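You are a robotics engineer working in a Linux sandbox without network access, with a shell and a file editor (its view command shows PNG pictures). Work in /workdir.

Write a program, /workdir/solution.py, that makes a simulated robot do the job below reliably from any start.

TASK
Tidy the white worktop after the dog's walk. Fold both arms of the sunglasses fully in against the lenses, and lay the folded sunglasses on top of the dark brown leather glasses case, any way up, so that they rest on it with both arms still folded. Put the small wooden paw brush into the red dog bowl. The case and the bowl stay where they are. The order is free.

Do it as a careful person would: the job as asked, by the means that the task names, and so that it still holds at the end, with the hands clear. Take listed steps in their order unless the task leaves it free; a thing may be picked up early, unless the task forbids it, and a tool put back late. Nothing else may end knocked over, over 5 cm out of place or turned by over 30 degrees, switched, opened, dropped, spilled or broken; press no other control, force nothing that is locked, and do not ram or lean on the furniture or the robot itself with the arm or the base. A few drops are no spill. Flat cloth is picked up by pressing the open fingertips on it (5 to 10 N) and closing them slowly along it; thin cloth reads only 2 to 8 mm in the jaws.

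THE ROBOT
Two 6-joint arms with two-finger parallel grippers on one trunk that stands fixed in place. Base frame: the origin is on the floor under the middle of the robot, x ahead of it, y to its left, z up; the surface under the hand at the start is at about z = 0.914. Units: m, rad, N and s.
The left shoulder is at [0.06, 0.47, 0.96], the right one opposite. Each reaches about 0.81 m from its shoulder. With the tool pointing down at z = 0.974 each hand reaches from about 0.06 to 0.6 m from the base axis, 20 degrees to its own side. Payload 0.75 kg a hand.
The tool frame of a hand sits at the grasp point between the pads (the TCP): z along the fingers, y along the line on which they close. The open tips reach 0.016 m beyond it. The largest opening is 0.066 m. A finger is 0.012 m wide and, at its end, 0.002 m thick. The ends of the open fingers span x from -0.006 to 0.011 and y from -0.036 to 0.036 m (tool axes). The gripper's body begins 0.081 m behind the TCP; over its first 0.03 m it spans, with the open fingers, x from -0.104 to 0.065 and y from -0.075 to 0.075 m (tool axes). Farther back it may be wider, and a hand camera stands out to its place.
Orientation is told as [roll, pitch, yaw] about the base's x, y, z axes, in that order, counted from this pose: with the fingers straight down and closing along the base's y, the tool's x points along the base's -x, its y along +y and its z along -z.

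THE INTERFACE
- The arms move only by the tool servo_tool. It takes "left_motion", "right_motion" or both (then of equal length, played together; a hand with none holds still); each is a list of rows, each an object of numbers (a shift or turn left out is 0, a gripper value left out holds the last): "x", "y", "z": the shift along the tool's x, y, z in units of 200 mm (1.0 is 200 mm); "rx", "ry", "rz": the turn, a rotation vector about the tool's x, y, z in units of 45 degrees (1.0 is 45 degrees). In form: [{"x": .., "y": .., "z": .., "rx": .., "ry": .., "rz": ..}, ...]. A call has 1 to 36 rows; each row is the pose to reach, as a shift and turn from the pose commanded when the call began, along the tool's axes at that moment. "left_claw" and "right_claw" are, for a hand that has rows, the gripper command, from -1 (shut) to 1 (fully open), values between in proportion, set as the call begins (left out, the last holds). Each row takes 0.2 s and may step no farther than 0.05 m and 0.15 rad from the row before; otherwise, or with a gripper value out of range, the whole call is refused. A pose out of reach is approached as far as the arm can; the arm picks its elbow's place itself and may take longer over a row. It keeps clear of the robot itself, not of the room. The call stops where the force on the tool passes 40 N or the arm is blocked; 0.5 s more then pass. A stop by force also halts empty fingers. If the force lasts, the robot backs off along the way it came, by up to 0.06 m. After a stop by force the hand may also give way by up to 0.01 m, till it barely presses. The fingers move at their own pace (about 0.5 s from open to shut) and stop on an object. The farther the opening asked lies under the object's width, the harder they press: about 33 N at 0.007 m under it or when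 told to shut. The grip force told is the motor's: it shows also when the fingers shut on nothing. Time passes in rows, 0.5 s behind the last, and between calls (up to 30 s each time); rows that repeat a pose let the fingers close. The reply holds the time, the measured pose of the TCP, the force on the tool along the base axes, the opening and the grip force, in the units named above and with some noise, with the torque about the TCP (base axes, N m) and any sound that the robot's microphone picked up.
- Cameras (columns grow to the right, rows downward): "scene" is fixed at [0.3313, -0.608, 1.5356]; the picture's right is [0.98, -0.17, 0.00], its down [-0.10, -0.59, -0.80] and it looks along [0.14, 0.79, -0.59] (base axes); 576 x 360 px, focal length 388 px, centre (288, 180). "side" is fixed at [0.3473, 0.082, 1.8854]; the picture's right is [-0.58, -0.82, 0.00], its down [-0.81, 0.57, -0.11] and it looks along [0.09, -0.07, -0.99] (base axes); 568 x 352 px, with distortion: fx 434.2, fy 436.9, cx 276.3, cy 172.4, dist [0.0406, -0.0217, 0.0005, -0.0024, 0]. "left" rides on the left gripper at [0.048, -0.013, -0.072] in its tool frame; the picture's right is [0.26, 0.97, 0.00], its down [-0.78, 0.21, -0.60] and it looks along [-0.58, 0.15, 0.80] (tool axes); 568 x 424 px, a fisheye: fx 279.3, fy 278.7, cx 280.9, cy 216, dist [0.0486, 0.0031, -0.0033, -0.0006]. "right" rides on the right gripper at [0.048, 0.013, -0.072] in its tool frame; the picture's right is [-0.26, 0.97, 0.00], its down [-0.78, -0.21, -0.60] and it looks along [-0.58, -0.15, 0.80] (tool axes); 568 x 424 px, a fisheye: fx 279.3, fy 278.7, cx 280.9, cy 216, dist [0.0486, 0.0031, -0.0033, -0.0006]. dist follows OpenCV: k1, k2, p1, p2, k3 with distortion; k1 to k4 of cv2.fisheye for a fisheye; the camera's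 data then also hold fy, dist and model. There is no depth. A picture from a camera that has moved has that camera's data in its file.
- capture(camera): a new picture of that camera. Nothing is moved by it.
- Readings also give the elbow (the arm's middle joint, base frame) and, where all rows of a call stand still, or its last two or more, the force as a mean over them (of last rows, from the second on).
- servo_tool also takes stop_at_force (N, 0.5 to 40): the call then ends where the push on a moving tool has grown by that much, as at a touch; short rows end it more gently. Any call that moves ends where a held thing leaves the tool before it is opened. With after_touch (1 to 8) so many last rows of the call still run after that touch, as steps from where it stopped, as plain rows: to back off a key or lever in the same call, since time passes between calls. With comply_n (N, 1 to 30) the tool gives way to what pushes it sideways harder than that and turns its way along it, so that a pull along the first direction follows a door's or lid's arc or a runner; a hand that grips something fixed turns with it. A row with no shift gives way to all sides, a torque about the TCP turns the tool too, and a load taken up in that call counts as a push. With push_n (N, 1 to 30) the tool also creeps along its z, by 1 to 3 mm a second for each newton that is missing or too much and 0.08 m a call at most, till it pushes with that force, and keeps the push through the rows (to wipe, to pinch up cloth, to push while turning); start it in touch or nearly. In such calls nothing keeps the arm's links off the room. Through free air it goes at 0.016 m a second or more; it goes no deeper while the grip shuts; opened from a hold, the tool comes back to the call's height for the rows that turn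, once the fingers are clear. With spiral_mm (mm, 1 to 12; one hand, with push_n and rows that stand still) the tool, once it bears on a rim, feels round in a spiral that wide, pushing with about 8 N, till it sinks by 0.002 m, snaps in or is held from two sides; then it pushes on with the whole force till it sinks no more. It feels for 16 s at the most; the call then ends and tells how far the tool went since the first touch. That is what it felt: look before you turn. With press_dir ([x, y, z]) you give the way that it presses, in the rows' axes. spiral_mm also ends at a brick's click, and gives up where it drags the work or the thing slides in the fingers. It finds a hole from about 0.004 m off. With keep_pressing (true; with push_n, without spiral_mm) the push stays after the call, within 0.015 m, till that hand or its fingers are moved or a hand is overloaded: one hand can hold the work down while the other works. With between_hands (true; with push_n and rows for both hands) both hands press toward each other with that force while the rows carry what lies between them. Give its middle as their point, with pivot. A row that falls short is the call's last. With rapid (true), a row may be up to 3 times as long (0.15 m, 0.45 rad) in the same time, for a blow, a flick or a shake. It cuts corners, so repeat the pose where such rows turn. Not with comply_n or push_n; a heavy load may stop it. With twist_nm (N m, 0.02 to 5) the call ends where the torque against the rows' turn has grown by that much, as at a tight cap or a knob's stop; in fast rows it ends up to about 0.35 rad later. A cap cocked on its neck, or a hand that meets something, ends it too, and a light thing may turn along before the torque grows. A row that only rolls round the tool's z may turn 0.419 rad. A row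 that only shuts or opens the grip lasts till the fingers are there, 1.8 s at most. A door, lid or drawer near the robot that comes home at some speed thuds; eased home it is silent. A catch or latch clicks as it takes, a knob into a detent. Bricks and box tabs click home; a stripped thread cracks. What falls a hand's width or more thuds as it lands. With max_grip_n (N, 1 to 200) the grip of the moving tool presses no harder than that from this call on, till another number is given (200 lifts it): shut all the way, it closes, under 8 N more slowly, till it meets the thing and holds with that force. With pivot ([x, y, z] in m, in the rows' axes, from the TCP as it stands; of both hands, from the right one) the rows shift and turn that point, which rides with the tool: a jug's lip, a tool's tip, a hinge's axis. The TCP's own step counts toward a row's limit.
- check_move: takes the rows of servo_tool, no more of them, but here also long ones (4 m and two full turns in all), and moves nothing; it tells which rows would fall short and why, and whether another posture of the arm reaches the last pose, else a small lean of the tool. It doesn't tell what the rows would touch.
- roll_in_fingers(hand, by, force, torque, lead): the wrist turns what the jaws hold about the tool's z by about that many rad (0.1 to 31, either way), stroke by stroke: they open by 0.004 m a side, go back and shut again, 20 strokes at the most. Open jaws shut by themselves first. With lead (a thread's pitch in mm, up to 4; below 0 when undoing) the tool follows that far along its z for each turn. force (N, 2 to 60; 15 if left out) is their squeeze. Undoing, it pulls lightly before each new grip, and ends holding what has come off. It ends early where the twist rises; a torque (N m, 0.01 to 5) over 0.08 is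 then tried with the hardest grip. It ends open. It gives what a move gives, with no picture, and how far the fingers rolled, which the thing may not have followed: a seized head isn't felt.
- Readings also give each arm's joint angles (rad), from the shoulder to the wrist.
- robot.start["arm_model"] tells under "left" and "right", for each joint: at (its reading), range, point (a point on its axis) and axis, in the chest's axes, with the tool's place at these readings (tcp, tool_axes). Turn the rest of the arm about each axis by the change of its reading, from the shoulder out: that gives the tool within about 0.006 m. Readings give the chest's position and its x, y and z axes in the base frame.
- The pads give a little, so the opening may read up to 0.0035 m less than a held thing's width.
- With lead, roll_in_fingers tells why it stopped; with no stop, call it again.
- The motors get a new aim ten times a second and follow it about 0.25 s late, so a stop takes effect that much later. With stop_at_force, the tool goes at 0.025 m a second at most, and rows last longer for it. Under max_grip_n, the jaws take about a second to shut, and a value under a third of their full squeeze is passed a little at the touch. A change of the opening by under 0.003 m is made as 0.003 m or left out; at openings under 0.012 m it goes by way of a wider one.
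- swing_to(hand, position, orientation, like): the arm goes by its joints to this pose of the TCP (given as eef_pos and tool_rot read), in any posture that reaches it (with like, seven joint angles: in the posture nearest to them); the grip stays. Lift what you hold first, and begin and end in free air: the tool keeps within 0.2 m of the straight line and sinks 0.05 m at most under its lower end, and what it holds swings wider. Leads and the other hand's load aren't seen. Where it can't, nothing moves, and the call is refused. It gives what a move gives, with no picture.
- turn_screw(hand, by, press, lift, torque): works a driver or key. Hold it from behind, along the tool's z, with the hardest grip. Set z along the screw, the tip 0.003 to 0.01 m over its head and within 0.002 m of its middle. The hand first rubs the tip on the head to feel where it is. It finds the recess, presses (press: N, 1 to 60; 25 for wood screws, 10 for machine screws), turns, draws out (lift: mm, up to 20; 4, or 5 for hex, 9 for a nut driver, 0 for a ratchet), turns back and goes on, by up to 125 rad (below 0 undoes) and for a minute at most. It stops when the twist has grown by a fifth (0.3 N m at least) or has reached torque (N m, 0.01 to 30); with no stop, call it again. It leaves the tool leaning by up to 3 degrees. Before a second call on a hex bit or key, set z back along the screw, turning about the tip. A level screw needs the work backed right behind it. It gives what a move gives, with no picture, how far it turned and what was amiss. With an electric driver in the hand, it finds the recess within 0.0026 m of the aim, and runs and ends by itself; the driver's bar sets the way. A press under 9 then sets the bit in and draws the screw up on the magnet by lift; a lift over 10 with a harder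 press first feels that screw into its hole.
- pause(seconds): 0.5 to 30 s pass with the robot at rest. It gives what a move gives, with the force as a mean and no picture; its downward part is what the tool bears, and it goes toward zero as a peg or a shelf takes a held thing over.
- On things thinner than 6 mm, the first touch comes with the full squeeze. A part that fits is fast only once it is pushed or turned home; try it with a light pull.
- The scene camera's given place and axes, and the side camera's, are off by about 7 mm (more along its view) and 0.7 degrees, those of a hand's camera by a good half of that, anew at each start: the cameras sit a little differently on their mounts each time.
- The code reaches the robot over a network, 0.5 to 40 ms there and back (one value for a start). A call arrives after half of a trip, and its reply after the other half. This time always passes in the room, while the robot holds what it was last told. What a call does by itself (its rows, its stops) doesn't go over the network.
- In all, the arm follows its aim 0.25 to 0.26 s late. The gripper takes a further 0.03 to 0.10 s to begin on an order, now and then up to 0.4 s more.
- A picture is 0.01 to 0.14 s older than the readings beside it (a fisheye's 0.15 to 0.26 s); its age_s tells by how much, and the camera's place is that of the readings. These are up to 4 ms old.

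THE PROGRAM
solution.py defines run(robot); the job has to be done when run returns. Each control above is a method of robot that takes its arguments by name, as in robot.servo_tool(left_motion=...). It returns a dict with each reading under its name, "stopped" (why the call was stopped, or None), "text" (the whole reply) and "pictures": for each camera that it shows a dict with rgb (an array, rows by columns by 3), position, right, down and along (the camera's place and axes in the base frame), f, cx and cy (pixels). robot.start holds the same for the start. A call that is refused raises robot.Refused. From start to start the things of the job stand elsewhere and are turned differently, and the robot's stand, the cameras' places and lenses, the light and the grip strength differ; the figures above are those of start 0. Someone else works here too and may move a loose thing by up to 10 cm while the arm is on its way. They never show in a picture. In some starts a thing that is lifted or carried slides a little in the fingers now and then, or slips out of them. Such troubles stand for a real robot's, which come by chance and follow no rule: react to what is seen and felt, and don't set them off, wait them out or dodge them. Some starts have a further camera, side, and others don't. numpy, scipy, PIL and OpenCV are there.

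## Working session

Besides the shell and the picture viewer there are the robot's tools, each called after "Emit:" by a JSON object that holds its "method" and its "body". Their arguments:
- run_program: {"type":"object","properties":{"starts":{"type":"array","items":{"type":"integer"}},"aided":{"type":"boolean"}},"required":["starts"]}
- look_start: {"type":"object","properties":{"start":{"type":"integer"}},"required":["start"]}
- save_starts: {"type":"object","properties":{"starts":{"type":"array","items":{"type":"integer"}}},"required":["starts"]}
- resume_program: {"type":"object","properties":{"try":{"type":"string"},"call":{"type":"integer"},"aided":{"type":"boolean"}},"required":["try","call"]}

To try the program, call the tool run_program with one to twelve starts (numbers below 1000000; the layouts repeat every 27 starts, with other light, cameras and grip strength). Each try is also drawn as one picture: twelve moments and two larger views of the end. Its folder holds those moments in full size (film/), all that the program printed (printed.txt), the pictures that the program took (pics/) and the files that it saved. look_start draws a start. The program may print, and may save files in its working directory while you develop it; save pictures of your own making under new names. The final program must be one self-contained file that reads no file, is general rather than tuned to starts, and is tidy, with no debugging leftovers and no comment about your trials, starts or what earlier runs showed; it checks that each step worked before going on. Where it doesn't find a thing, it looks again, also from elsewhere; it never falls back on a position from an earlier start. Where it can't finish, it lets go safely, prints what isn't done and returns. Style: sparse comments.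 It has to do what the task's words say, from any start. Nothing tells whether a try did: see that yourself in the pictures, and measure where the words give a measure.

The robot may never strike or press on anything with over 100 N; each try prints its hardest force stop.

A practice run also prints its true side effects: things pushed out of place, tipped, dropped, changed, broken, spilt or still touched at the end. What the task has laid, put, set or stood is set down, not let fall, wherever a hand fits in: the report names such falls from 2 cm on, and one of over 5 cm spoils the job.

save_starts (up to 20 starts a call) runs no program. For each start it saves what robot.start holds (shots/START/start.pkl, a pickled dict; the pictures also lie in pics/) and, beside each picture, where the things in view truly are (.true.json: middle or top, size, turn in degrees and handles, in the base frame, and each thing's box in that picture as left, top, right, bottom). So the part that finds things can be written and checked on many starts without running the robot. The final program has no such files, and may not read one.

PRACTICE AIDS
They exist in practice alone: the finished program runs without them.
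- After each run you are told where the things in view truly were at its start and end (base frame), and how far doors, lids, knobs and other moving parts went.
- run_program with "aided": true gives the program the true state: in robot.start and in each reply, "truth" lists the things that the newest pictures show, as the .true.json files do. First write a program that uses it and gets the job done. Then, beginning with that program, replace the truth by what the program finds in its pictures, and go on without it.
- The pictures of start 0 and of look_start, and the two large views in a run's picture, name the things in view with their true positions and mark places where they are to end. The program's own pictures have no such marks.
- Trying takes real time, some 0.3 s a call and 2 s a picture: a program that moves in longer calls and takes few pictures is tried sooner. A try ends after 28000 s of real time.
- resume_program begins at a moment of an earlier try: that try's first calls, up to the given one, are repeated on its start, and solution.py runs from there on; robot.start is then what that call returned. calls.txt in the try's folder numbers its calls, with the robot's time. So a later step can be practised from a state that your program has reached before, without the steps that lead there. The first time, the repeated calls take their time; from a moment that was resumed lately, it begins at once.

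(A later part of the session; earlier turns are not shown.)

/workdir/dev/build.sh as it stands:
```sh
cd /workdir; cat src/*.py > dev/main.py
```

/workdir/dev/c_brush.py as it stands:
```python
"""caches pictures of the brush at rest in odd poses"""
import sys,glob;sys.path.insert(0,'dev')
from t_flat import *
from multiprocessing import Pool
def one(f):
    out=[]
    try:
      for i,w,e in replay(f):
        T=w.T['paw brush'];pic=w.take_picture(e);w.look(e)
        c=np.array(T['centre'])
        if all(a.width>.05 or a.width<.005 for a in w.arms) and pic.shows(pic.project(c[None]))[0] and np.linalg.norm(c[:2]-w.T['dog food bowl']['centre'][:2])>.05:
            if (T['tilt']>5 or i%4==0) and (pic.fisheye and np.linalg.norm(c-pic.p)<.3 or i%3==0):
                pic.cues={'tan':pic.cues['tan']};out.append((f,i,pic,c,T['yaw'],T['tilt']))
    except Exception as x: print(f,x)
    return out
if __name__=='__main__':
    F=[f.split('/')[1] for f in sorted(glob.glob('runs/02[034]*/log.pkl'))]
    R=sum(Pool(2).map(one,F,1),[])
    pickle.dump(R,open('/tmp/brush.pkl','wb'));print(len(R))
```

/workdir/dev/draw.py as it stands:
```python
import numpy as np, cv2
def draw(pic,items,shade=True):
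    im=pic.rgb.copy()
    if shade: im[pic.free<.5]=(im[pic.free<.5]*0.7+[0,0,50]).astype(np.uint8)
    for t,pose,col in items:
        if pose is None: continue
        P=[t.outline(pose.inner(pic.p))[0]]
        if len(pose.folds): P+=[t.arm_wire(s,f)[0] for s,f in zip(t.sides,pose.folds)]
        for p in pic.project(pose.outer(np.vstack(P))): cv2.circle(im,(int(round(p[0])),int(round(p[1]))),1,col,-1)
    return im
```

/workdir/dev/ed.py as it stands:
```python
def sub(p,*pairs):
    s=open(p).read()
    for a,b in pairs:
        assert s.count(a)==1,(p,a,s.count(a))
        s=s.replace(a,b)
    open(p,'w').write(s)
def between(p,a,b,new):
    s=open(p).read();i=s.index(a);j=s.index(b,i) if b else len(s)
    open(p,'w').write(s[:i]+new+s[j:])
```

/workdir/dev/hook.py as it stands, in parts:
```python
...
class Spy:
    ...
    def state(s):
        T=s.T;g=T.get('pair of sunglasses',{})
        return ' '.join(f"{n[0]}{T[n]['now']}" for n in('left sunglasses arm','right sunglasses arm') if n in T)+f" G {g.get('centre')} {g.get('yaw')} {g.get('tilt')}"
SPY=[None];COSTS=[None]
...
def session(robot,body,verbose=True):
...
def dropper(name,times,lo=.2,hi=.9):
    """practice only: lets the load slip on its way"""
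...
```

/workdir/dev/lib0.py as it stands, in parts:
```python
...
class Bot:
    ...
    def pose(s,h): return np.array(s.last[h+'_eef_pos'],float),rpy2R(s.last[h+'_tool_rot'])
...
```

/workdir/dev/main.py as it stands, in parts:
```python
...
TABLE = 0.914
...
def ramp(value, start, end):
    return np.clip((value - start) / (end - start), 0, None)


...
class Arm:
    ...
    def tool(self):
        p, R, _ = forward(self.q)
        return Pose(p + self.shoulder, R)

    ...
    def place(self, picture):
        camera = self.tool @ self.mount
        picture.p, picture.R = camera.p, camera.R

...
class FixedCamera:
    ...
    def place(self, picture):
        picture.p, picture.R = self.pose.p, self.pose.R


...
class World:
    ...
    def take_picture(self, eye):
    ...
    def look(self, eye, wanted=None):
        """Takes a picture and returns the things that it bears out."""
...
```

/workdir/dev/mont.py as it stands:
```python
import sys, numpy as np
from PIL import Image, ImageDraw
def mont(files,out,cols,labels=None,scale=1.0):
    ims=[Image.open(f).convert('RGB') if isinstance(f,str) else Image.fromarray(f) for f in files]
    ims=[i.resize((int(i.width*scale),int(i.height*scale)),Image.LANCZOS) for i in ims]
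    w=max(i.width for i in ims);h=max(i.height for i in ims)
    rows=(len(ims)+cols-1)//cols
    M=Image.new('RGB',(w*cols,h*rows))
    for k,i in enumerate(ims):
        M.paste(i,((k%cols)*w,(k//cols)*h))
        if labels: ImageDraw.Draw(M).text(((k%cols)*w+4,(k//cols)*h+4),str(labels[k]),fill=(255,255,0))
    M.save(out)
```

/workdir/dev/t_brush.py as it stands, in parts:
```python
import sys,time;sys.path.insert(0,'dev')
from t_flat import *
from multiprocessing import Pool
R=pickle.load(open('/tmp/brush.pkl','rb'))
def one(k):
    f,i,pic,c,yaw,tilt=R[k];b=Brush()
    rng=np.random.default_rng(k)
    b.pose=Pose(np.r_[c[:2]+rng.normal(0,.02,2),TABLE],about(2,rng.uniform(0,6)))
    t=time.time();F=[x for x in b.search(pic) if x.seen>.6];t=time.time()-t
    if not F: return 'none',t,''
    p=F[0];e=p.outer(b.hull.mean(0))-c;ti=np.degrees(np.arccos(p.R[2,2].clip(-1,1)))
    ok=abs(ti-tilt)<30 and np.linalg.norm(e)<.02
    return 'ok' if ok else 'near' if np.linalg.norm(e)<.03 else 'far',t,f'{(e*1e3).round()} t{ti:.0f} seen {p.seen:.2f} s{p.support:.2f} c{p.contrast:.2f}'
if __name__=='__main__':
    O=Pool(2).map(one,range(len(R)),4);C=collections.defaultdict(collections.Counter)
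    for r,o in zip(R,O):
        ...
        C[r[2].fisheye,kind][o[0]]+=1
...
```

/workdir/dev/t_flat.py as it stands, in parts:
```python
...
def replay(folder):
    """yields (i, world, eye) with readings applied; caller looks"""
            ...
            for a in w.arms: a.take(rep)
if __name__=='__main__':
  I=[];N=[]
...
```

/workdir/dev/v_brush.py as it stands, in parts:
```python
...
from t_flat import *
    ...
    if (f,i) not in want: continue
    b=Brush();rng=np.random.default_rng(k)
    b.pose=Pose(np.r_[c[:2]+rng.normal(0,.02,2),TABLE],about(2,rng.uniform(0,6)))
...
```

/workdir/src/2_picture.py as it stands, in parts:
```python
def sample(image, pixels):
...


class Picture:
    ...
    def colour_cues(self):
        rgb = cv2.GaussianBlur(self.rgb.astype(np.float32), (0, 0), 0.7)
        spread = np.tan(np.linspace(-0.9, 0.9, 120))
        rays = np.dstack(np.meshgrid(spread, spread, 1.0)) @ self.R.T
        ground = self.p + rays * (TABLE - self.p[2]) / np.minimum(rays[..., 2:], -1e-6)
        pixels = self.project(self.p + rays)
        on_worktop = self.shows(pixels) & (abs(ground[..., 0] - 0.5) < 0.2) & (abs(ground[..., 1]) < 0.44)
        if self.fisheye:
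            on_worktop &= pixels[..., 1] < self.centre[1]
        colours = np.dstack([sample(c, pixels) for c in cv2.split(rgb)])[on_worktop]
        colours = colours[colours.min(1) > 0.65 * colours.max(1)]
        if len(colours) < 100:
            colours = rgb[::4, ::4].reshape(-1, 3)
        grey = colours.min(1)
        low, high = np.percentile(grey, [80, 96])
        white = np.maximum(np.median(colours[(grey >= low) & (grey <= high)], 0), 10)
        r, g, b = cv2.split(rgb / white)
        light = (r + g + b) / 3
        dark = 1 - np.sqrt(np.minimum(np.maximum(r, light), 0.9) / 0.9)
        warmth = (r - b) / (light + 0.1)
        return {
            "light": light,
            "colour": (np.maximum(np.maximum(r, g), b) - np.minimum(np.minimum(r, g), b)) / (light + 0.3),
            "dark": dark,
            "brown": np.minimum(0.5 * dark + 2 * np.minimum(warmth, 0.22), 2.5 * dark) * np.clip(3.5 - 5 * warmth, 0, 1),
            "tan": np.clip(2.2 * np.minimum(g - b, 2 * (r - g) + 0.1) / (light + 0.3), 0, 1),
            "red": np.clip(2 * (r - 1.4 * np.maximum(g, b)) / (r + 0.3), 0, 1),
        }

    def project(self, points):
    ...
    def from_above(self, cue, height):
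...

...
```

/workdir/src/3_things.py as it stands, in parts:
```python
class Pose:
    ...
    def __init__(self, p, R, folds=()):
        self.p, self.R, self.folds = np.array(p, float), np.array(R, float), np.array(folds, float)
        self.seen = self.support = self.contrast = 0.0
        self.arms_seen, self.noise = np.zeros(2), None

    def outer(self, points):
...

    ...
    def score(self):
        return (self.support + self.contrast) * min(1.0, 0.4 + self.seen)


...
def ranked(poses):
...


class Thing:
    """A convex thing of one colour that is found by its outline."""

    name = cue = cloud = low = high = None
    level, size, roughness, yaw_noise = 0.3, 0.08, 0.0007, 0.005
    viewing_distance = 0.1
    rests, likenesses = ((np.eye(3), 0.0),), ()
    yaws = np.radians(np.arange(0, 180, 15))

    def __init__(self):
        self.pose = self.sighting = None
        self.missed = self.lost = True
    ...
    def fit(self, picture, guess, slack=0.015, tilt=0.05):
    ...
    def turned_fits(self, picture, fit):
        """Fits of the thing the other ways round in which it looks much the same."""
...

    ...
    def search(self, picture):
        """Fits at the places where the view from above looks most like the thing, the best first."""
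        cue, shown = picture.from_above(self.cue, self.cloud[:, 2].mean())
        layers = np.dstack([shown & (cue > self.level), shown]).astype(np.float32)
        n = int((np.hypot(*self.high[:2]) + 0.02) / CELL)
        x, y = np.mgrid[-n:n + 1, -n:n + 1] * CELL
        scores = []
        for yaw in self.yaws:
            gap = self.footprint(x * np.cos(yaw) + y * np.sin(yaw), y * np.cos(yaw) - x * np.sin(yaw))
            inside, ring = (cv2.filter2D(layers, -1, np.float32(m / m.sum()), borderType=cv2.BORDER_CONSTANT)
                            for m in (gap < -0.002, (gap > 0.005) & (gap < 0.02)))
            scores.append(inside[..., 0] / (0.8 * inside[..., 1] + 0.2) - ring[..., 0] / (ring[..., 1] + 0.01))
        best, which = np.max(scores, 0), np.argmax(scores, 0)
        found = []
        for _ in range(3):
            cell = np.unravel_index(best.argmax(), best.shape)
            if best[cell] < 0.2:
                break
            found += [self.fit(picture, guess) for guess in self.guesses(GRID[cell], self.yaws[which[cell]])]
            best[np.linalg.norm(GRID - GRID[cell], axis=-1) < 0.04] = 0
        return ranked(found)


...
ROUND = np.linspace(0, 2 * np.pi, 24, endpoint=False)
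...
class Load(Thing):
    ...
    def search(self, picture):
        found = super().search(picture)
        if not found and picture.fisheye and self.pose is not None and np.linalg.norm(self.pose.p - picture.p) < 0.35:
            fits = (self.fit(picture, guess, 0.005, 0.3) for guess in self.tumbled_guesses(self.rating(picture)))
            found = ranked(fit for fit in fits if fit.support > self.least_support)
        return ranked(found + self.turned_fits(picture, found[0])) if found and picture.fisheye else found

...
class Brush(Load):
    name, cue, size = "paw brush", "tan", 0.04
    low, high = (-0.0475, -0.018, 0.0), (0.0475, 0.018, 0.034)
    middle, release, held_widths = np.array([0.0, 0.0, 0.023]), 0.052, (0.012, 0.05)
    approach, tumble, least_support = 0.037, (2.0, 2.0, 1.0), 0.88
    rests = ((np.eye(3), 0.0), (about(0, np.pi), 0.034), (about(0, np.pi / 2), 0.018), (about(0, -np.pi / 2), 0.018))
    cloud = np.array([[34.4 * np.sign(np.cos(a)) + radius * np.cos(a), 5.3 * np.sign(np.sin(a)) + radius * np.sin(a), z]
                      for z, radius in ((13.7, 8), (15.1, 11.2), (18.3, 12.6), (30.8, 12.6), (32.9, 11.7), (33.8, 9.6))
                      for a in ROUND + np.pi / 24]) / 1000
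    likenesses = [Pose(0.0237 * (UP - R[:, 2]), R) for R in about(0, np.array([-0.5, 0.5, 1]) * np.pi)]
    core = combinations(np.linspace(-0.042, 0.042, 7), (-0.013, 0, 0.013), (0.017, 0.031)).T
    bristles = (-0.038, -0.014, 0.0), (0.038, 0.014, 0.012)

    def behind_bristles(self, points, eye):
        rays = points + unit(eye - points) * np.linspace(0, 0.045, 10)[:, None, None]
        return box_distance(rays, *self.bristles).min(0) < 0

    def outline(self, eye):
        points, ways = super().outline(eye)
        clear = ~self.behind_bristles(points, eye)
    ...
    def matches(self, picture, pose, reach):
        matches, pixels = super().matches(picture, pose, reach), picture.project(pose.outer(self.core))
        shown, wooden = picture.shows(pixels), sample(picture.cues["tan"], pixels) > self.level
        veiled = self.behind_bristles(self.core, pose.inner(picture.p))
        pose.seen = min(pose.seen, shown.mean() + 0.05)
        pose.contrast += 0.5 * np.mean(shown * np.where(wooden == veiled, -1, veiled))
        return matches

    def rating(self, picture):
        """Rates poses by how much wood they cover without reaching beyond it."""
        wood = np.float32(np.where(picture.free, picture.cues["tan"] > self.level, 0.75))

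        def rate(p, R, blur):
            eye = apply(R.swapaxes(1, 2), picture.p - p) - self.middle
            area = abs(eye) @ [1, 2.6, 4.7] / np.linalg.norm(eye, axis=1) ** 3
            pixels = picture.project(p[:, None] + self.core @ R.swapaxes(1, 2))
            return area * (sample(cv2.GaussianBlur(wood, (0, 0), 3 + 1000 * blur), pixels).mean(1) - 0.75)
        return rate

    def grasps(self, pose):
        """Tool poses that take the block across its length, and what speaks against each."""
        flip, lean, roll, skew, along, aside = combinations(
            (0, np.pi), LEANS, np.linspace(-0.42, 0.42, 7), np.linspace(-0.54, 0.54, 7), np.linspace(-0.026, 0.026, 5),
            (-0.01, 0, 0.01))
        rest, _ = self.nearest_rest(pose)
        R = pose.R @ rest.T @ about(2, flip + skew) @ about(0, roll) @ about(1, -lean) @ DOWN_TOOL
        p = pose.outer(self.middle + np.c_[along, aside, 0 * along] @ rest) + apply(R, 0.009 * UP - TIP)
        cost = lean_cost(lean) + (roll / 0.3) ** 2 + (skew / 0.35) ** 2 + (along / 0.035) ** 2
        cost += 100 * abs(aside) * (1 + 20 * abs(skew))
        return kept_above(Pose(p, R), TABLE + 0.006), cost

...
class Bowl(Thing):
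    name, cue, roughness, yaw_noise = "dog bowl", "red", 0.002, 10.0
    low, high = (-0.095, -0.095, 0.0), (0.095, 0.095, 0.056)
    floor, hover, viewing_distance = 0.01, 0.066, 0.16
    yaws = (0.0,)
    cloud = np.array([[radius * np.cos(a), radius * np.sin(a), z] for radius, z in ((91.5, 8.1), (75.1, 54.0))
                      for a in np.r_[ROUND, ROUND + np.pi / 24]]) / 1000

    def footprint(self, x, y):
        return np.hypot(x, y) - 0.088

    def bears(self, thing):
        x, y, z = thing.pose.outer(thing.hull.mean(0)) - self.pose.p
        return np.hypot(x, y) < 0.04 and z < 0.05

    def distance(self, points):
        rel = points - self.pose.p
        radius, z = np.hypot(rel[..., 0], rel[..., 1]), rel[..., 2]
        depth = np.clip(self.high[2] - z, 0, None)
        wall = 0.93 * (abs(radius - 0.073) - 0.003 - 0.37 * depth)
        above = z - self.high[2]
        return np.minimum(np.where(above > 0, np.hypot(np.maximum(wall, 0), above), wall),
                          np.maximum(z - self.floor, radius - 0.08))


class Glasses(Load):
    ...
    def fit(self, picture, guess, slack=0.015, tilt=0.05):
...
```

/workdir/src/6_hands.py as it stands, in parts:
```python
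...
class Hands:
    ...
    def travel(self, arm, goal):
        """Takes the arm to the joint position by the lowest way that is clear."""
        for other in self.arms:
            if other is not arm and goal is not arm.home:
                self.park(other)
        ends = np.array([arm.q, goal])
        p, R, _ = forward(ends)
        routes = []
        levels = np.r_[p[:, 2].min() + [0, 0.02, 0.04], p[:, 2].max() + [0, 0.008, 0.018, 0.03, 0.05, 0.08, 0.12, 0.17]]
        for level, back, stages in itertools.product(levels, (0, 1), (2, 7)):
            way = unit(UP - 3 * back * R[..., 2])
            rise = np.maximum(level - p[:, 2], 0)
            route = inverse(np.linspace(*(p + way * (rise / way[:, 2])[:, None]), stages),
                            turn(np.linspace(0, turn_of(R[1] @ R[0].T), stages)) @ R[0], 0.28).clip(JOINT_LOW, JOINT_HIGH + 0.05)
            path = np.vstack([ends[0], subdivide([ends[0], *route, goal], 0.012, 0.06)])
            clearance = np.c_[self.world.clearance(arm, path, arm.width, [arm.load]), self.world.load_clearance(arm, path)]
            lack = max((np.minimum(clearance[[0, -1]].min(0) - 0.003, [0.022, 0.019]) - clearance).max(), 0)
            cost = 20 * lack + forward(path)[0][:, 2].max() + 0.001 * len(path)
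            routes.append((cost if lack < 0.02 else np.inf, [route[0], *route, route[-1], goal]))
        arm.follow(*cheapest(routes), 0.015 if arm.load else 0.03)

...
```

View /workdir/dev/a.png

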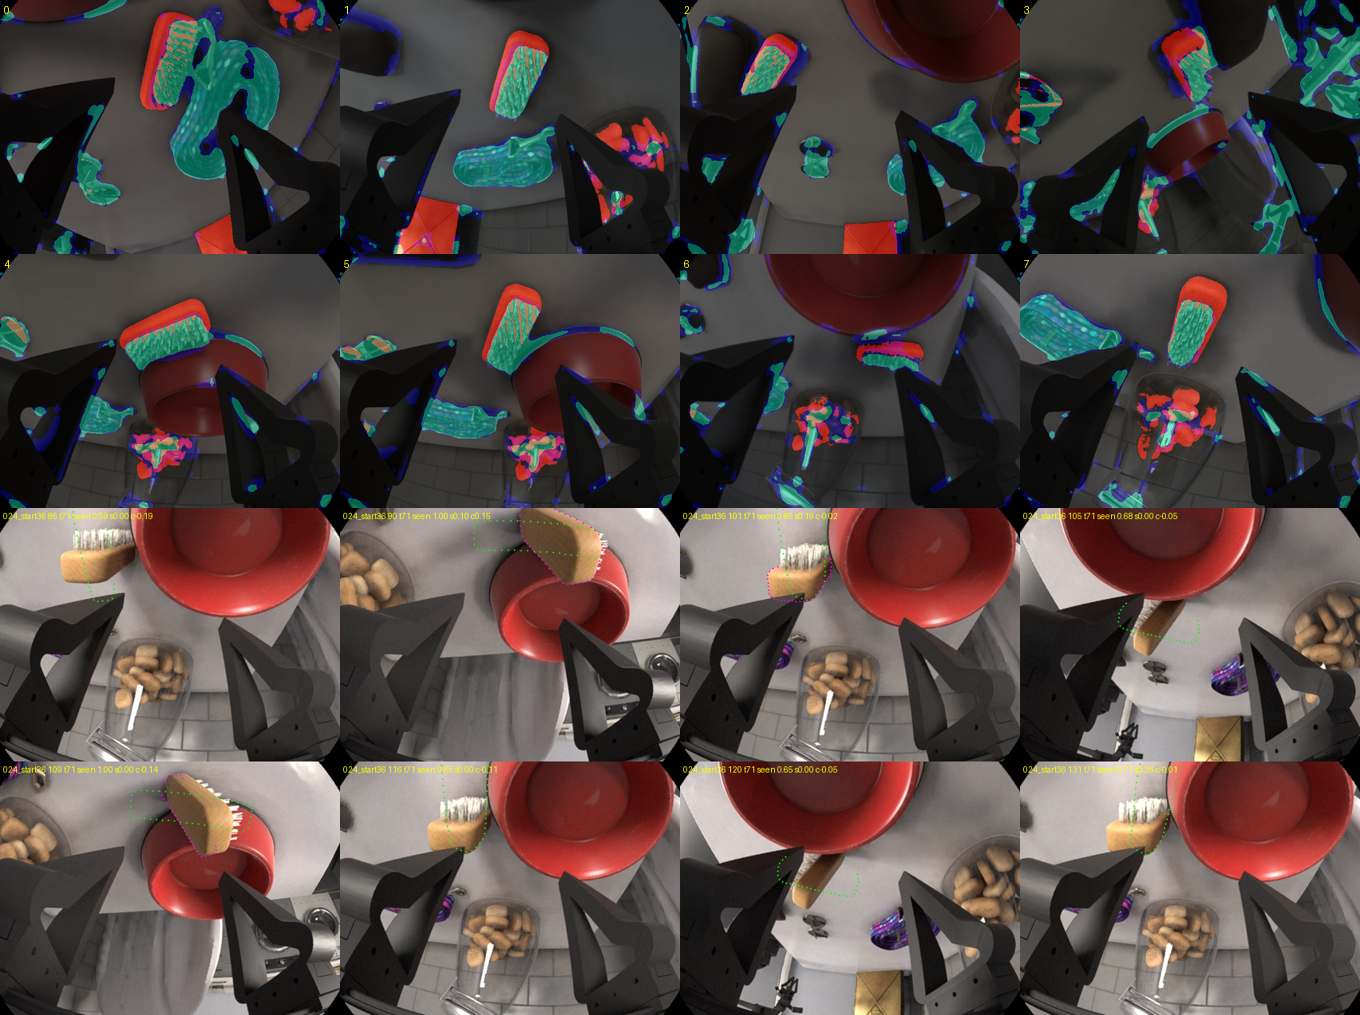

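```bash
cd /workdir && cat > /tmp/e4.py <<'EOF'
import sys;sys.path.insert(0,'dev')
from ed import *
P='src/3_things.py'
sub('src/2_picture.py',
("""        return {
            "light": light,
            "colour": (np.maximum(np.maximum(r, g), b) - np.minimum(np.minimum(r, g), b)) / (light + 0.3),
""","""        colour = (np.maximum(np.maximum(r, g), b) - np.minimum(np.minimum(r, g), b)) / (light + 0.3)
        tan = np.clip(2.2 * np.minimum(g - b, 2 * (r - g) + 0.1) / (light + 0.3), 0, 1)
        grainy = cv2.morphologyEx(light, cv2.MORPH_GRADIENT, np.ones((5, 5))) > 0.25 * (light + 0.1)
        bristly = cv2.medianBlur(np.uint8(grainy & (colour < 0.15 + tan)), 21)
        return {
            "light": light,
            "colour": colour,
"""),
("""            "tan": np.clip(2.2 * np.minimum(g - b, 2 * (r - g) + 0.1) / (light + 0.3), 0, 1),
""","""            "tan": tan,
            "tan or bristly": np.maximum(tan, bristly * self.fisheye),
"""))
sub(P,("if best[cell] < 0.2:","if best[cell] < 0.3:"),
("    name = cue = cloud","    name = cue = rough_cue = cloud"),
("picture.from_above(self.cue, self","picture.from_above(self.rough_cue or self.cue, self"),
('name, cue, size = "paw brush", "tan", 0.04','name, cue, rough_cue, size = "paw brush", "tan", "tan or bristly", 0.04'),
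("""        if not found and picture.fisheye and self.pose is not None and np.linalg.norm(self.pose.p - picture.p) < 0.35:
""","""        near = picture.fisheye and self.pose is not None and np.linalg.norm(self.pose.p - picture.p) < 0.35
        if near and not any(fit.support > self.least_support for fit in found):
"""),
("found = ranked(fit for fit in fits if fit.support > self.least_support)","found = ranked(fit for fit in fits if fit.support > self.least_support) or found"),
("""            pixels = picture.project(p[:, None] + self.core @ R.swapaxes(1, 2))
            return area * (sample(cv2.GaussianBlur(wood, (0, 0), 3 + 1000 * blur), pixels).mean(1) - 0.75)
""","""            points = p[:, None] + self.cloud[::5] @ R.swapaxes(1, 2)
            cover = sample(wood, picture.project(points)) * (points[..., 2] > TABLE - 0.006)
            return area * (cover.mean(1) - 0.85 + 40 * blur)
"""),
("""np.float32(np.where(picture.free, picture.cues["tan"] > self.level, 0.75))""","""cv2.dilate(np.float32(np.where(picture.free, picture.cues["tan"] > self.level, 0.8)), np.ones((5, 5)))"""))
EOF
python3 /tmp/e4.py && sh dev/build.sh && sed -i 's/R\[k\];b=Brush()/R[k];b=Brush();pic=copy.copy(pic);pic.cues=pic.colour_cues()/' dev/t_brush.py && sed -i 's/^    b=Brush();rng/    pic.cues=pic.colour_cues();b=Brush();rng/' dev/v_brush.py && python3 dev/t_brush.py odd t180 side
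```

```text
020_start49 88 [ 0.488 -0.041  0.931] 77 none 
023_start33 72 [0.527 0.181 0.931] 77 none 
023_start33 99 [0.527 0.181 0.931] 77 none 
023_start33 105 [0.527 0.181 0.931] 77 none 
023_start33 108 [0.527 0.181 0.931] 77 none 
023_start33 132 [0.527 0.181 0.931] 77 none 
023_start33 135 [0.527 0.181 0.931] 77 far [ 9. 29. -2.] t90 seen 1.00 s0.84 c1.12
023_start33 190 [0.527 0.181 0.931] 77 none 
023_start33 219 [0.527 0.181 0.931] 77 none 
023_start34 57 [0.595 0.141 0.931] 180 none 
023_start34 102 [0.613 0.144 0.932] 90 near [-18.  -3.  12.] t2 seen 0.69 s1.00 c1.00
023_start41 49 [0.573 0.103 0.931] 77 near [-7. -2. -6.] t2 seen 0.90 s1.00 c1.00
023_start53 53 [ 0.501 -0.058  0.932] 90 none 
024_start33 60 [0.412 0.101 0.931] 180 none 
024_start33 126 [0.473 0.179 0.931] 180 none 
024_start33 142 [0.473 0.179 0.931] 180 far [382.  34.   9.] t89 seen 1.00 s0.72 c0.77
024_start33 205 [0.472 0.156 0.931] 180 none 
024_start33 215 [0.472 0.156 0.931] 180 none 
024_start36 66 [0.504 0.223 0.932] 90 none 
024_start36 86 [0.47  0.251 0.959] 71 none 
024_start36 90 [0.47  0.251 0.959] 71 none 
024_start36 94 [0.47  0.251 0.959] 71 none 
024_start36 101 [0.47  0.251 0.959] 71 none 
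024_start36 105 [0.47  0.251 0.959] 71 none 
024_start36 109 [0.47  0.251 0.959] 71 far [  2.  26. -28.] t90 seen 1.00 s0.66 c0.70
024_start36 116 [0.47  0.251 0.959] 71 none 
024_start36 120 [0.47  0.251 0.959] 71 none 
024_start36 124 [0.47  0.251 0.959] 71 far [  1.  26. -27.] t90 seen 1.00 s0.66 c0.69
024_start36 131 [0.47  0.251 0.959] 71 none 
024_start36 135 [0.47  0.251 0.959] 71 none 
024_start36 139 [0.47  0.251 0.959] 71 far [  1.  25. -26.] t91 seen 1.00 s0.69 c0.69
024_start36 146 [0.47  0.251 0.959] 71 none 
024_start36 150 [0.47  0.251 0.959] 71 none 
024_start36 154 [0.47  0.251 0.959] 71 far [  1.  26. -27.] t90 seen 1.00 s0.69 c0.72
024_start36 161 [0.47  0.251 0.959] 71 none 
024_start36 165 [0.47  0.251 0.959] 71 none 
024_start36 169 [0.47  0.251 0.959] 71 far [  1.  25. -26.] t90 seen 1.00 s0.66 c0.67
024_start36 176 [0.47  0.251 0.959] 71 none 
024_start36 180 [0.47  0.251 0.959] 71 none 
024_start36 184 [0.47  0.251 0.959] 71 far [  1.  25. -27.] t90 seen 1.00 s0.66 c0.70
024_start36 191 [0.47  0.251 0.959] 71 none 
024_start36 195 [0.47  0.251 0.959] 71 none 
024_start36 199 [0.47  0.251 0.959] 71 none 
024_start36 206 [0.47  0.251 0.959] 71 none 
024_start41 157 [0.625 0.28  0.931] 180 none 
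024_start42 93 [0.558 0.235 0.931] 180 near [  5.   5. -14.] t2 seen 1.00 s1.00 c0.79
024_start42 95 [0.558 0.235 0.931] 180 near [  6.   5. -15.] t2 seen 1.00 s1.00 c0.74
024_start42 125 [0.51  0.297 0.931] 180 none 
024_start51 120 [0.423 0.167 0.932] 90 near [-8.  5. -4.] t5 seen 1.00 s1.00 c1.00
024_start51 141 [0.411 0.192 0.932] 90 near [-4.  2. -2.] t1 seen 1.00 s1.00 c1.00
(False, 'odd') {'far': 8, 'none': 9}
(False, 'side') {'ok': 5}
(False, 't0') {'ok': 3}
(False, 't180') {'ok': 2, 'far': 1, 'near': 1, 'none': 1}
(True, 'odd') {'none': 19, 'far': 6}
(True, 'side') {'ok': 99, 'none': 10, 'far': 1, 'near': 4}
(True, 't0') {'none': 15, 'ok': 50, 'far': 4, 'near': 3}
(True, 't180') {'ok': 78, 'none': 7, 'far': 1, 'near': 2}
time 0.23367916631843544 0.4924018383026123
```

```bash
cd /workdir && cat > /tmp/e5.py <<'EOF'
import sys;sys.path.insert(0,'dev')
from ed import *
P='src/3_things.py'
between(P,'''        """Rates poses by how much wood''','    def grasps','''        """Rates poses by how snugly their outline wraps the wooden patch at the last known place."""
        _, labels, figures, middles = cv2.connectedComponentsWithStats(np.uint8(picture.cues["tan"] > self.level))
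        weights = figures[:, -1] / (1 + (np.linalg.norm(middles - picture.project(self.pose.p), axis=1) / 100) ** 4)
        ways = np.array([np.cos(ROUND[::2]), np.sin(ROUND[::2])])
        extent = (np.argwhere(labels.T == np.r_[0, weights[1:]].argmax()) @ ways).max(0)

        def rate(p, R, blur):
            points = p[:, None] + self.corners @ R.swapaxes(1, 2)
            gaps = abs((picture.project(points) @ ways).max(1) - extent)
            return -np.sqrt(gaps + 1000 * blur).mean(1) - ramp(points[..., 2].min(1) - TABLE, -0.005, -0.02)
        return rate

''')
sub(P,("    bristles = (","    corners = cloud.reshape(6, -1, 3)[[1, 4], 1::3].reshape(-1, 3)\n    bristles = ("))
EOF
python3 /tmp/e5.py && sh dev/build.sh && python3 dev/t_brush.py odd t180 side; python3 dev/v_brush.py 024_start36:86,90,101,105,109,116,120,131 024_start42:93 024_start51:120,141 023_start41:49
```

```text
023_start33 72 [0.527 0.181 0.931] 77 none 
023_start33 99 [0.527 0.181 0.931] 77 none 
023_start33 105 [0.527 0.181 0.931] 77 none 
023_start33 108 [0.527 0.181 0.931] 77 none 
023_start33 132 [0.527 0.181 0.931] 77 none 
023_start33 190 [0.527 0.181 0.931] 77 none 
023_start34 102 [0.613 0.144 0.932] 90 near [-18.  -3.  12.] t2 seen 0.69 s1.00 c1.00
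023_start41 49 [0.573 0.103 0.931] 77 near [-7. -2. -6.] t2 seen 0.90 s1.00 c1.00
023_start53 53 [ 0.501 -0.058  0.932] 90 none 
024_start33 60 [0.412 0.101 0.931] 180 none 
024_start33 126 [0.473 0.179 0.931] 180 none 
024_start33 142 [0.473 0.179 0.931] 180 far [382.  34.   9.] t89 seen 1.00 s0.72 c0.77
024_start33 205 [0.472 0.156 0.931] 180 none 
024_start36 66 [0.504 0.223 0.932] 90 none 
024_start36 86 [0.47  0.251 0.959] 71 none 
024_start36 94 [0.47  0.251 0.959] 71 none 
024_start36 105 [0.47  0.251 0.959] 71 none 
024_start36 120 [0.47  0.251 0.959] 71 none 
024_start36 131 [0.47  0.251 0.959] 71 none 
024_start36 135 [0.47  0.251 0.959] 71 none 
024_start36 146 [0.47  0.251 0.959] 71 none 
024_start36 150 [0.47  0.251 0.959] 71 none 
024_start36 161 [0.47  0.251 0.959] 71 none 
024_start36 165 [0.47  0.251 0.959] 71 none 
024_start36 176 [0.47  0.251 0.959] 71 none 
024_start36 180 [0.47  0.251 0.959] 71 none 
024_start36 195 [0.47  0.251 0.959] 71 none 
024_start36 206 [0.47  0.251 0.959] 71 none 
024_start42 93 [0.558 0.235 0.931] 180 near [  5.   5. -14.] t2 seen 1.00 s1.00 c0.79
024_start42 95 [0.558 0.235 0.931] 180 near [  6.   5. -15.] t2 seen 1.00 s1.00 c0.74
024_start42 125 [0.51  0.297 0.931] 180 none 
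024_start51 120 [0.423 0.167 0.932] 90 near [-8.  5. -4.] t5 seen 1.00 s1.00 c1.00
024_start51 141 [0.411 0.192 0.932] 90 near [-4.  2. -2.] t1 seen 1.00 s1.00 c1.00
(False, 'odd') {'far': 8, 'none': 9}
(False, 'side') {'ok': 5}
(False, 't0') {'ok': 3}
(False, 't180') {'ok': 2, 'far': 1, 'near': 1, 'none': 1}
(True, 'odd') {'none': 14, 'ok': 11}
(True, 'side') {'ok': 102, 'none': 8, 'near': 4}
(True, 't0') {'ok': 56, 'far': 5, 'none': 8, 'near': 3}
(True, 't180') {'ok': 81, 'none': 4, 'far': 1, 'near': 2}
time 0.22659956575527018 0.47727203369140625
```

View /workdir/dev/a.png

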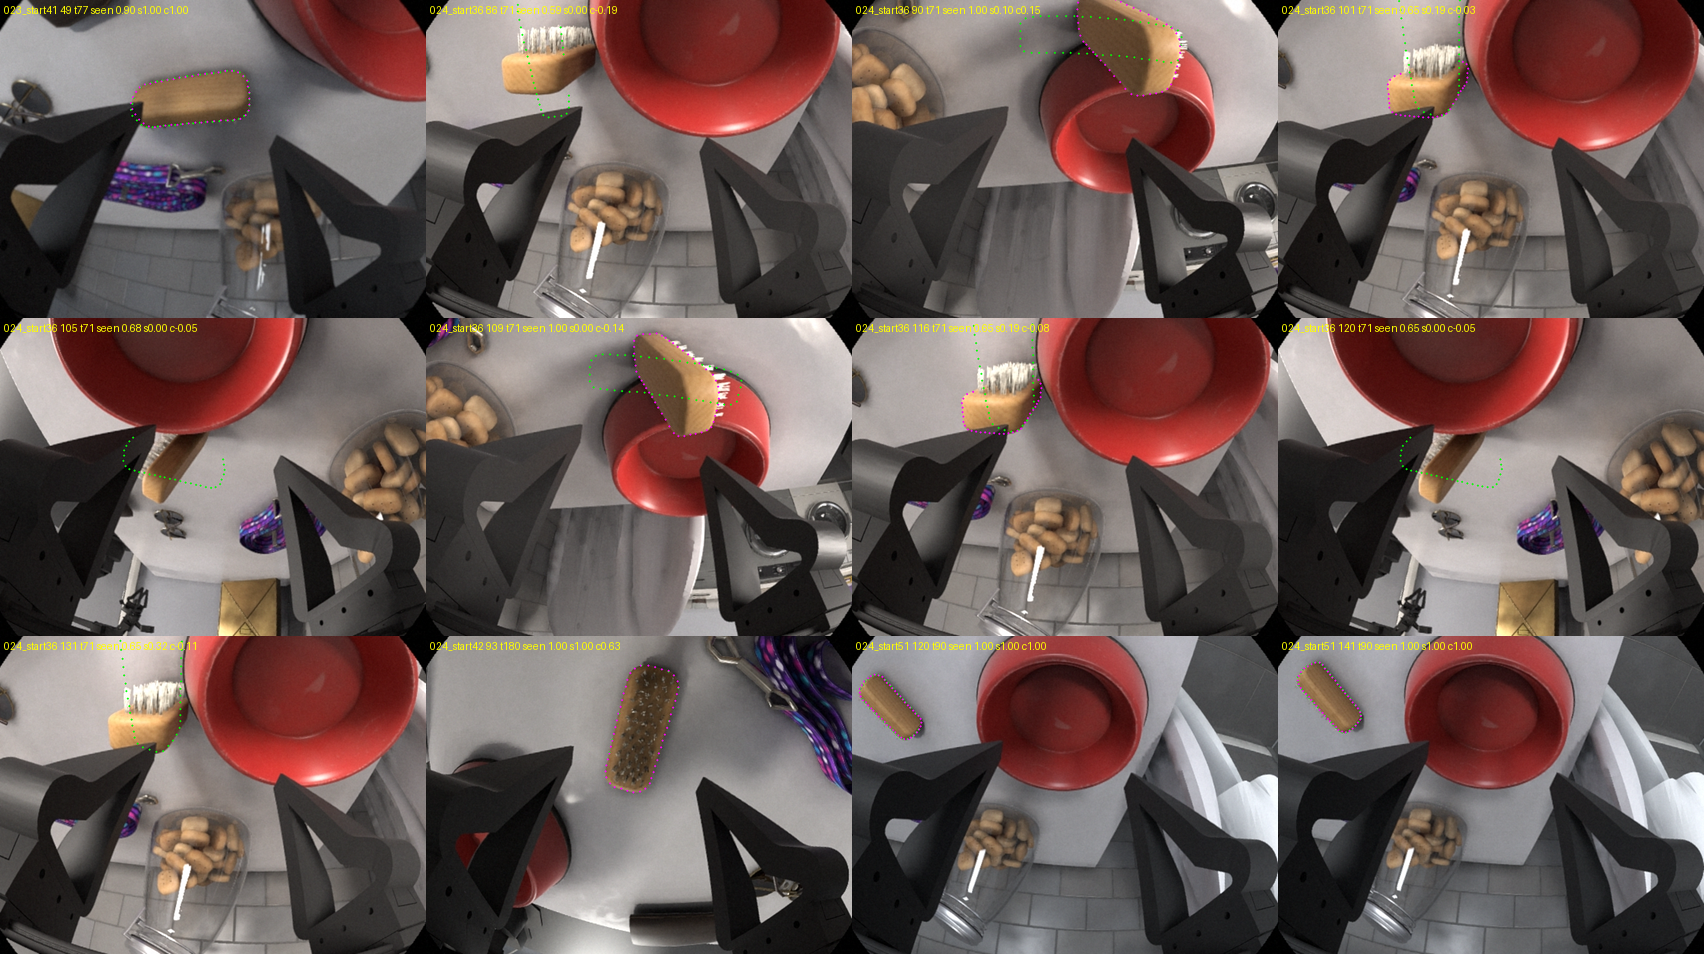

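```bash
cd /workdir && cat > dev/t_norm.py <<'EOF'
"""the upright brush must stay upright in the filter"""
import sys,glob,time;sys.path.insert(0,'dev')
from t_flat import *
from multiprocessing import Pool
def one(f):
    n=0;out=[];t0=time.time()
    for i,w,e in replay(f):
        T=w.T['paw brush']
        if any(.02<a.width<.045 for a in w.arms): break
        near=e in w.arms and np.linalg.norm(e.tool.p-T['centre'])<.125 and e.width>.06 and w.T['right sunglasses arm']['now']>75 and w.T['left sunglasses arm']['now']>75
        seen=w.look(e,w.brush if near else None);n+=1;b=w.brush
        if b.pose is None: out.append(f'{i} nopose');continue
        err=b.pose.outer(b.hull.mean(0))-T['centre']
        if b.pose.R[2,2]<.99 or near and b not in seen: out.append(f'{i} {near} {b in seen} {b.pose.R[2,2]:.2f} {(err*1e3).round()}')
    return f,n,round((time.time()-t0)/max(n,1),2),out
if __name__=='__main__':
    F=[f.split('/')[1] for f in sorted(glob.glob('runs/01[678]*/log.pkl')+glob.glob('runs/02[034]*/log.pkl'))]
    O=Pool(2).map(one,F,1)
    for o in O:
        if o[3]: print(o)
    print(len(O),sum(o[1] for o in O),np.mean([o[2] for o in O]))
EOF
timeout 570 python3 dev/t_norm.py
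```

```text
('016_start4', 40, 0.2, ['116 False True 0.00 [-6.  5.  1.]'])
('017_start17', 13, 0.23, ['42 True True -1.00 [ 3.  4. 13.]'])
('017_start21', 11, 0.2, ['36 True True -1.00 [ 1.  0. 15.]'])
('020_start25', 12, 0.24, ['5 False True -0.00 [11. -5.  1.]', '6 False True 0.00 [ 4. -1.  2.]', '8 False True 0.00 [-1.  1.  2.]'])
('020_start47', 18, 0.32, ['5 False True -0.00 [ -1. -12.   1.]'])
44 594 0.19772727272727275
```

```bash
cd /workdir && cat > /tmp/t3.py <<'EOF'
import sys;sys.path.insert(0,'dev')
from t_flat import *
from draw import draw
I=[];N=[]
for f,k in (('016_start4',116),('017_start17',42),('017_start21',36),('020_start25',5),('020_start47',5)):
    for i,w,e in replay(f):
        b=w.brush
        if i==k:
            pic=w.take_picture(e);fit=b.fit(pic,b.pose,.02,.05);T=b.turned_fits(pic,fit)
            print(f,k,[f't{np.degrees(np.arccos(x.R[2,2])):.0f} z{(x.outer(b.hull.mean(0))[2]-TABLE)*1e3:.0f} {x.seen:.2f} s{x.support:.2f} c{x.contrast:.2f}' for x in [fit]+T+b.search(pic)[:3]])
            I.append(draw(pic,[(b,fit,(0,255,0))]+[(b,x,(255,0,255)) for x in ranked(T+b.search(pic))[:1]],False));N.append(f);break
        w.look(e)
mont(I,'dev/a.png',3,N,.9)
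EOF
python3 /tmp/t3.py
```

```text
016_start4 116 ['t0 z17 1.00 s0.60 c0.33', 't90 z20 1.00 s0.78 c0.74']
017_start17 42 ['t0 z17 0.96 s0.89 c0.85', 't90 z23 1.00 s0.00 c0.30', 't92 z17 1.00 s0.32 c0.38', 't179 z30 0.95 s0.97 c0.97']
017_start21 36 ['t1 z18 1.00 s0.90 c0.85', 't96 z21 1.00 s0.48 c0.68', 't90 z20 1.00 s0.65 c0.66', 't179 z32 1.00 s1.00 c0.88']Traceback (most recent call last):
  File "/tmp/t3.py", line 9, in <module>
    pic=w.take_picture(e);fit=b.fit(pic,b.pose,.02,.05);T=b.turned_fits(pic,fit)
                              ~~~~~^^^^^^^^^^^^^^^^^^^^
  File "/workdir/dev/main.py", line 362, in fit
    pose = Pose(guess.p, guess.R, guess.folds)
                ^^^^^^^
AttributeError: 'NoneType' object has no attribute 'p'
```

View /workdir/dev/a.png

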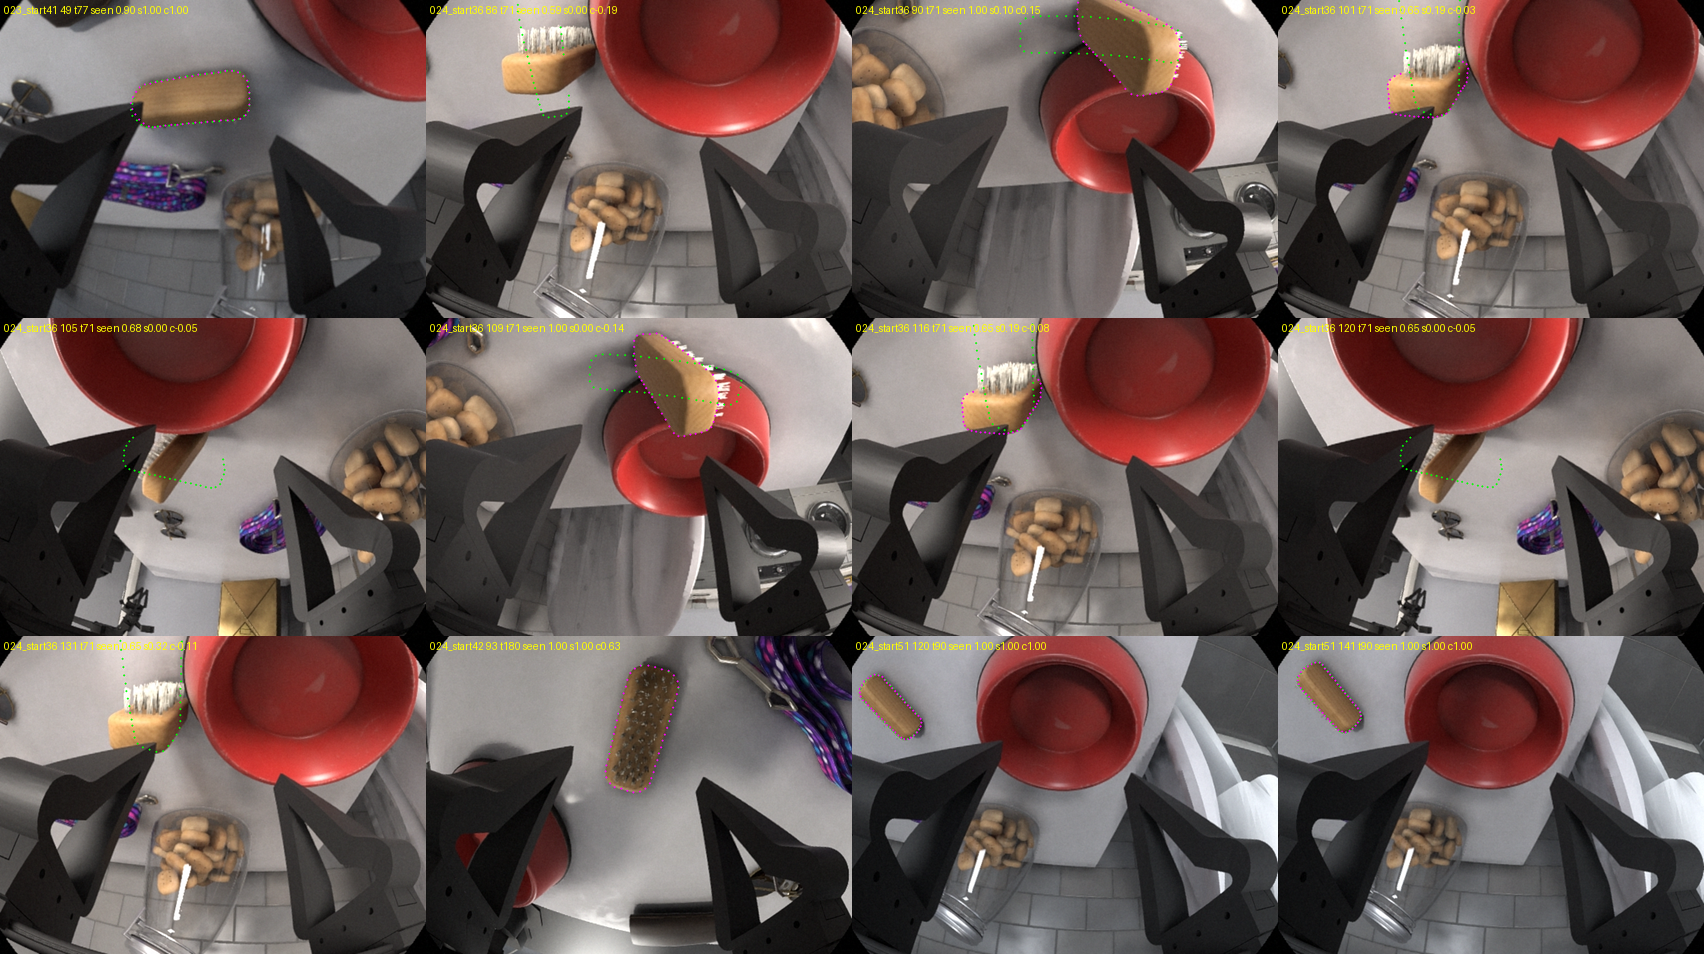

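```bash
cd /workdir && cat > /tmp/e6.py <<'EOF'
import sys;sys.path.insert(0,'dev')
from ed import *
P='src/3_things.py'
sub(P,("self.seen = self.support = self.contrast = 0.0","self.seen = self.support = self.contrast = self.favour = 0.0"),
("* min(1.0, 0.4 + self.seen)","* min(1.0, 0.4 + self.seen) + self.favour"),
("        pose.seen = min(pose.seen, shown.mean() + 0.05)\n","        pose.seen, pose.favour = min(pose.seen, shown.mean() + 0.05), 0.15 * (pose.R[2, 2] > 0.7)\n"),
("0.01, 0.066, 0.16","0.01, 0.044, 0.16"))
sub('src/6_hands.py',("[0, 0.008, 0.018, 0.03, 0.05, 0.08, 0.12, 0.17]","[0, 0.01, 0.022, 0.03, 0.04, 0.055, 0.08, 0.12, 0.17]"))
EOF
python3 /tmp/e6.py && sh dev/build.sh && timeout 570 python3 dev/t_norm.py && python3 dev/t_brush.py && cat dev/t_search.py | head -30
```

```text
('016_start4', 40, 0.2, ['116 False True 0.00 [-6.  5.  1.]'])
44 594 0.18863636363636366
(False, 'odd') {'far': 8, 'none': 9}
(False, 'side') {'ok': 5}
(False, 't0') {'ok': 3}
(False, 't180') {'ok': 2, 'far': 1, 'near': 1, 'none': 1}
(True, 'odd') {'none': 14, 'ok': 11}
(True, 'side') {'ok': 86, 'none': 8, 'near': 20}
(True, 't0') {'ok': 56, 'far': 4, 'none': 8, 'near': 4}
(True, 't180') {'ok': 80, 'none': 4, 'near': 3, 'far': 1}
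time 0.24057137784986873 0.4930853843688965
import sys,time;sys.path.insert(0,'dev')
from main import *
from data import *
N={Glasses:'pair of sunglasses',Case:'leather glasses case',Brush:'paw brush',Bowl:'dog food bowl'}
t0=time.time();cnt={}
for s in range(int(sys.argv[1]),int(sys.argv[2])):
    d,T=start(s)
    for c in('scene','side'):
        pic=Picture(d['pictures'][c])
        for K in N:
            F=K().search(pic);t=T[N[K]];key=(c,K.__name__);cnt.setdefault(key,[0,0,0])
            if not F: cnt[key][1]+=1;continue
            f=F[0];e=np.linalg.norm(f.p[:2]-t['centre'][:2]);dy=(np.degrees(f.yaw)-t['yaw']-(90 if K is Glasses else 0)+180)%360-180
            if e>0.05 or (K is Glasses and abs(dy)>10): cnt[key][2]+=1;print(s,c,K.__name__,f.p.round(2),round(dy),np.round([f.seen,f.support,f.contrast],2),np.degrees(f.folds).round())
            else: cnt[key][0]+=1
print(cnt,time.time()-t0)
```

```bash
cd /workdir && sed -i 's/0.15 \* (pose.R\[2, 2\] > 0.7)/0.11 * (pose.R[2, 2] > 0.7)/' src/3_things.py && sh dev/build.sh && python3 dev/t_brush.py | tail -5; python3 dev/t_search.py 0 40
cat > solution.py <<'EOF'
import sys
sys.path.insert(0,'/workdir/dev')
from hook import *
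def run(robot):
    dropper('paw brush',3,.25,.55);M.TRIES=10
    session(robot,M.run)
EOF
```

```text
(True, 'odd') {'none': 14, 'ok': 11}
(True, 'side') {'ok': 92, 'none': 8, 'near': 14}
(True, 't0') {'ok': 56, 'far': 5, 'none': 8, 'near': 3}
(True, 't180') {'ok': 80, 'none': 4, 'near': 3, 'far': 1}
time 0.23724471979228196 0.5018482208251953
3 scene Glasses [ 0.47 -0.    0.91] -179 [1.   0.96 0.96] [0. 0.]
6 scene Glasses [ 0.5  -0.11  0.92] 179 [1.   0.9  0.92] [0. 0.]
10 scene Glasses [ 0.47 -0.09  0.91] -179 [1.   1.   0.92] [0. 0.]
23 scene Glasses [ 0.48 -0.12  0.91] 180 [1.   0.92 1.  ] [0. 0.]
24 scene Glasses [0.42 0.02 0.91] -180 [1.   0.96 1.  ] [0. 0.]
26 scene Glasses [ 0.44 -0.08  0.91] -180 [1. 1. 1.] [0. 0.]
33 side Glasses [ 0.48 -0.08  0.91] 180 [1.   0.98 0.94] [0. 0.]
35 scene Glasses [ 0.42 -0.21  0.91] -179 [1.   0.98 0.98] [0. 0.]
{('scene', 'Glasses'): [32, 1, 7], ('scene', 'Case'): [39, 1, 0], ('scene', 'Brush'): [40, 0, 0], ('scene', 'Bowl'): [37, 3, 0], ('side', 'Glasses'): [39, 0, 1], ('side', 'Case'): [36, 4, 0], ('side', 'Brush'): [40, 0, 0], ('side', 'Bowl'): [38, 2, 0]} 47.61202836036682
```

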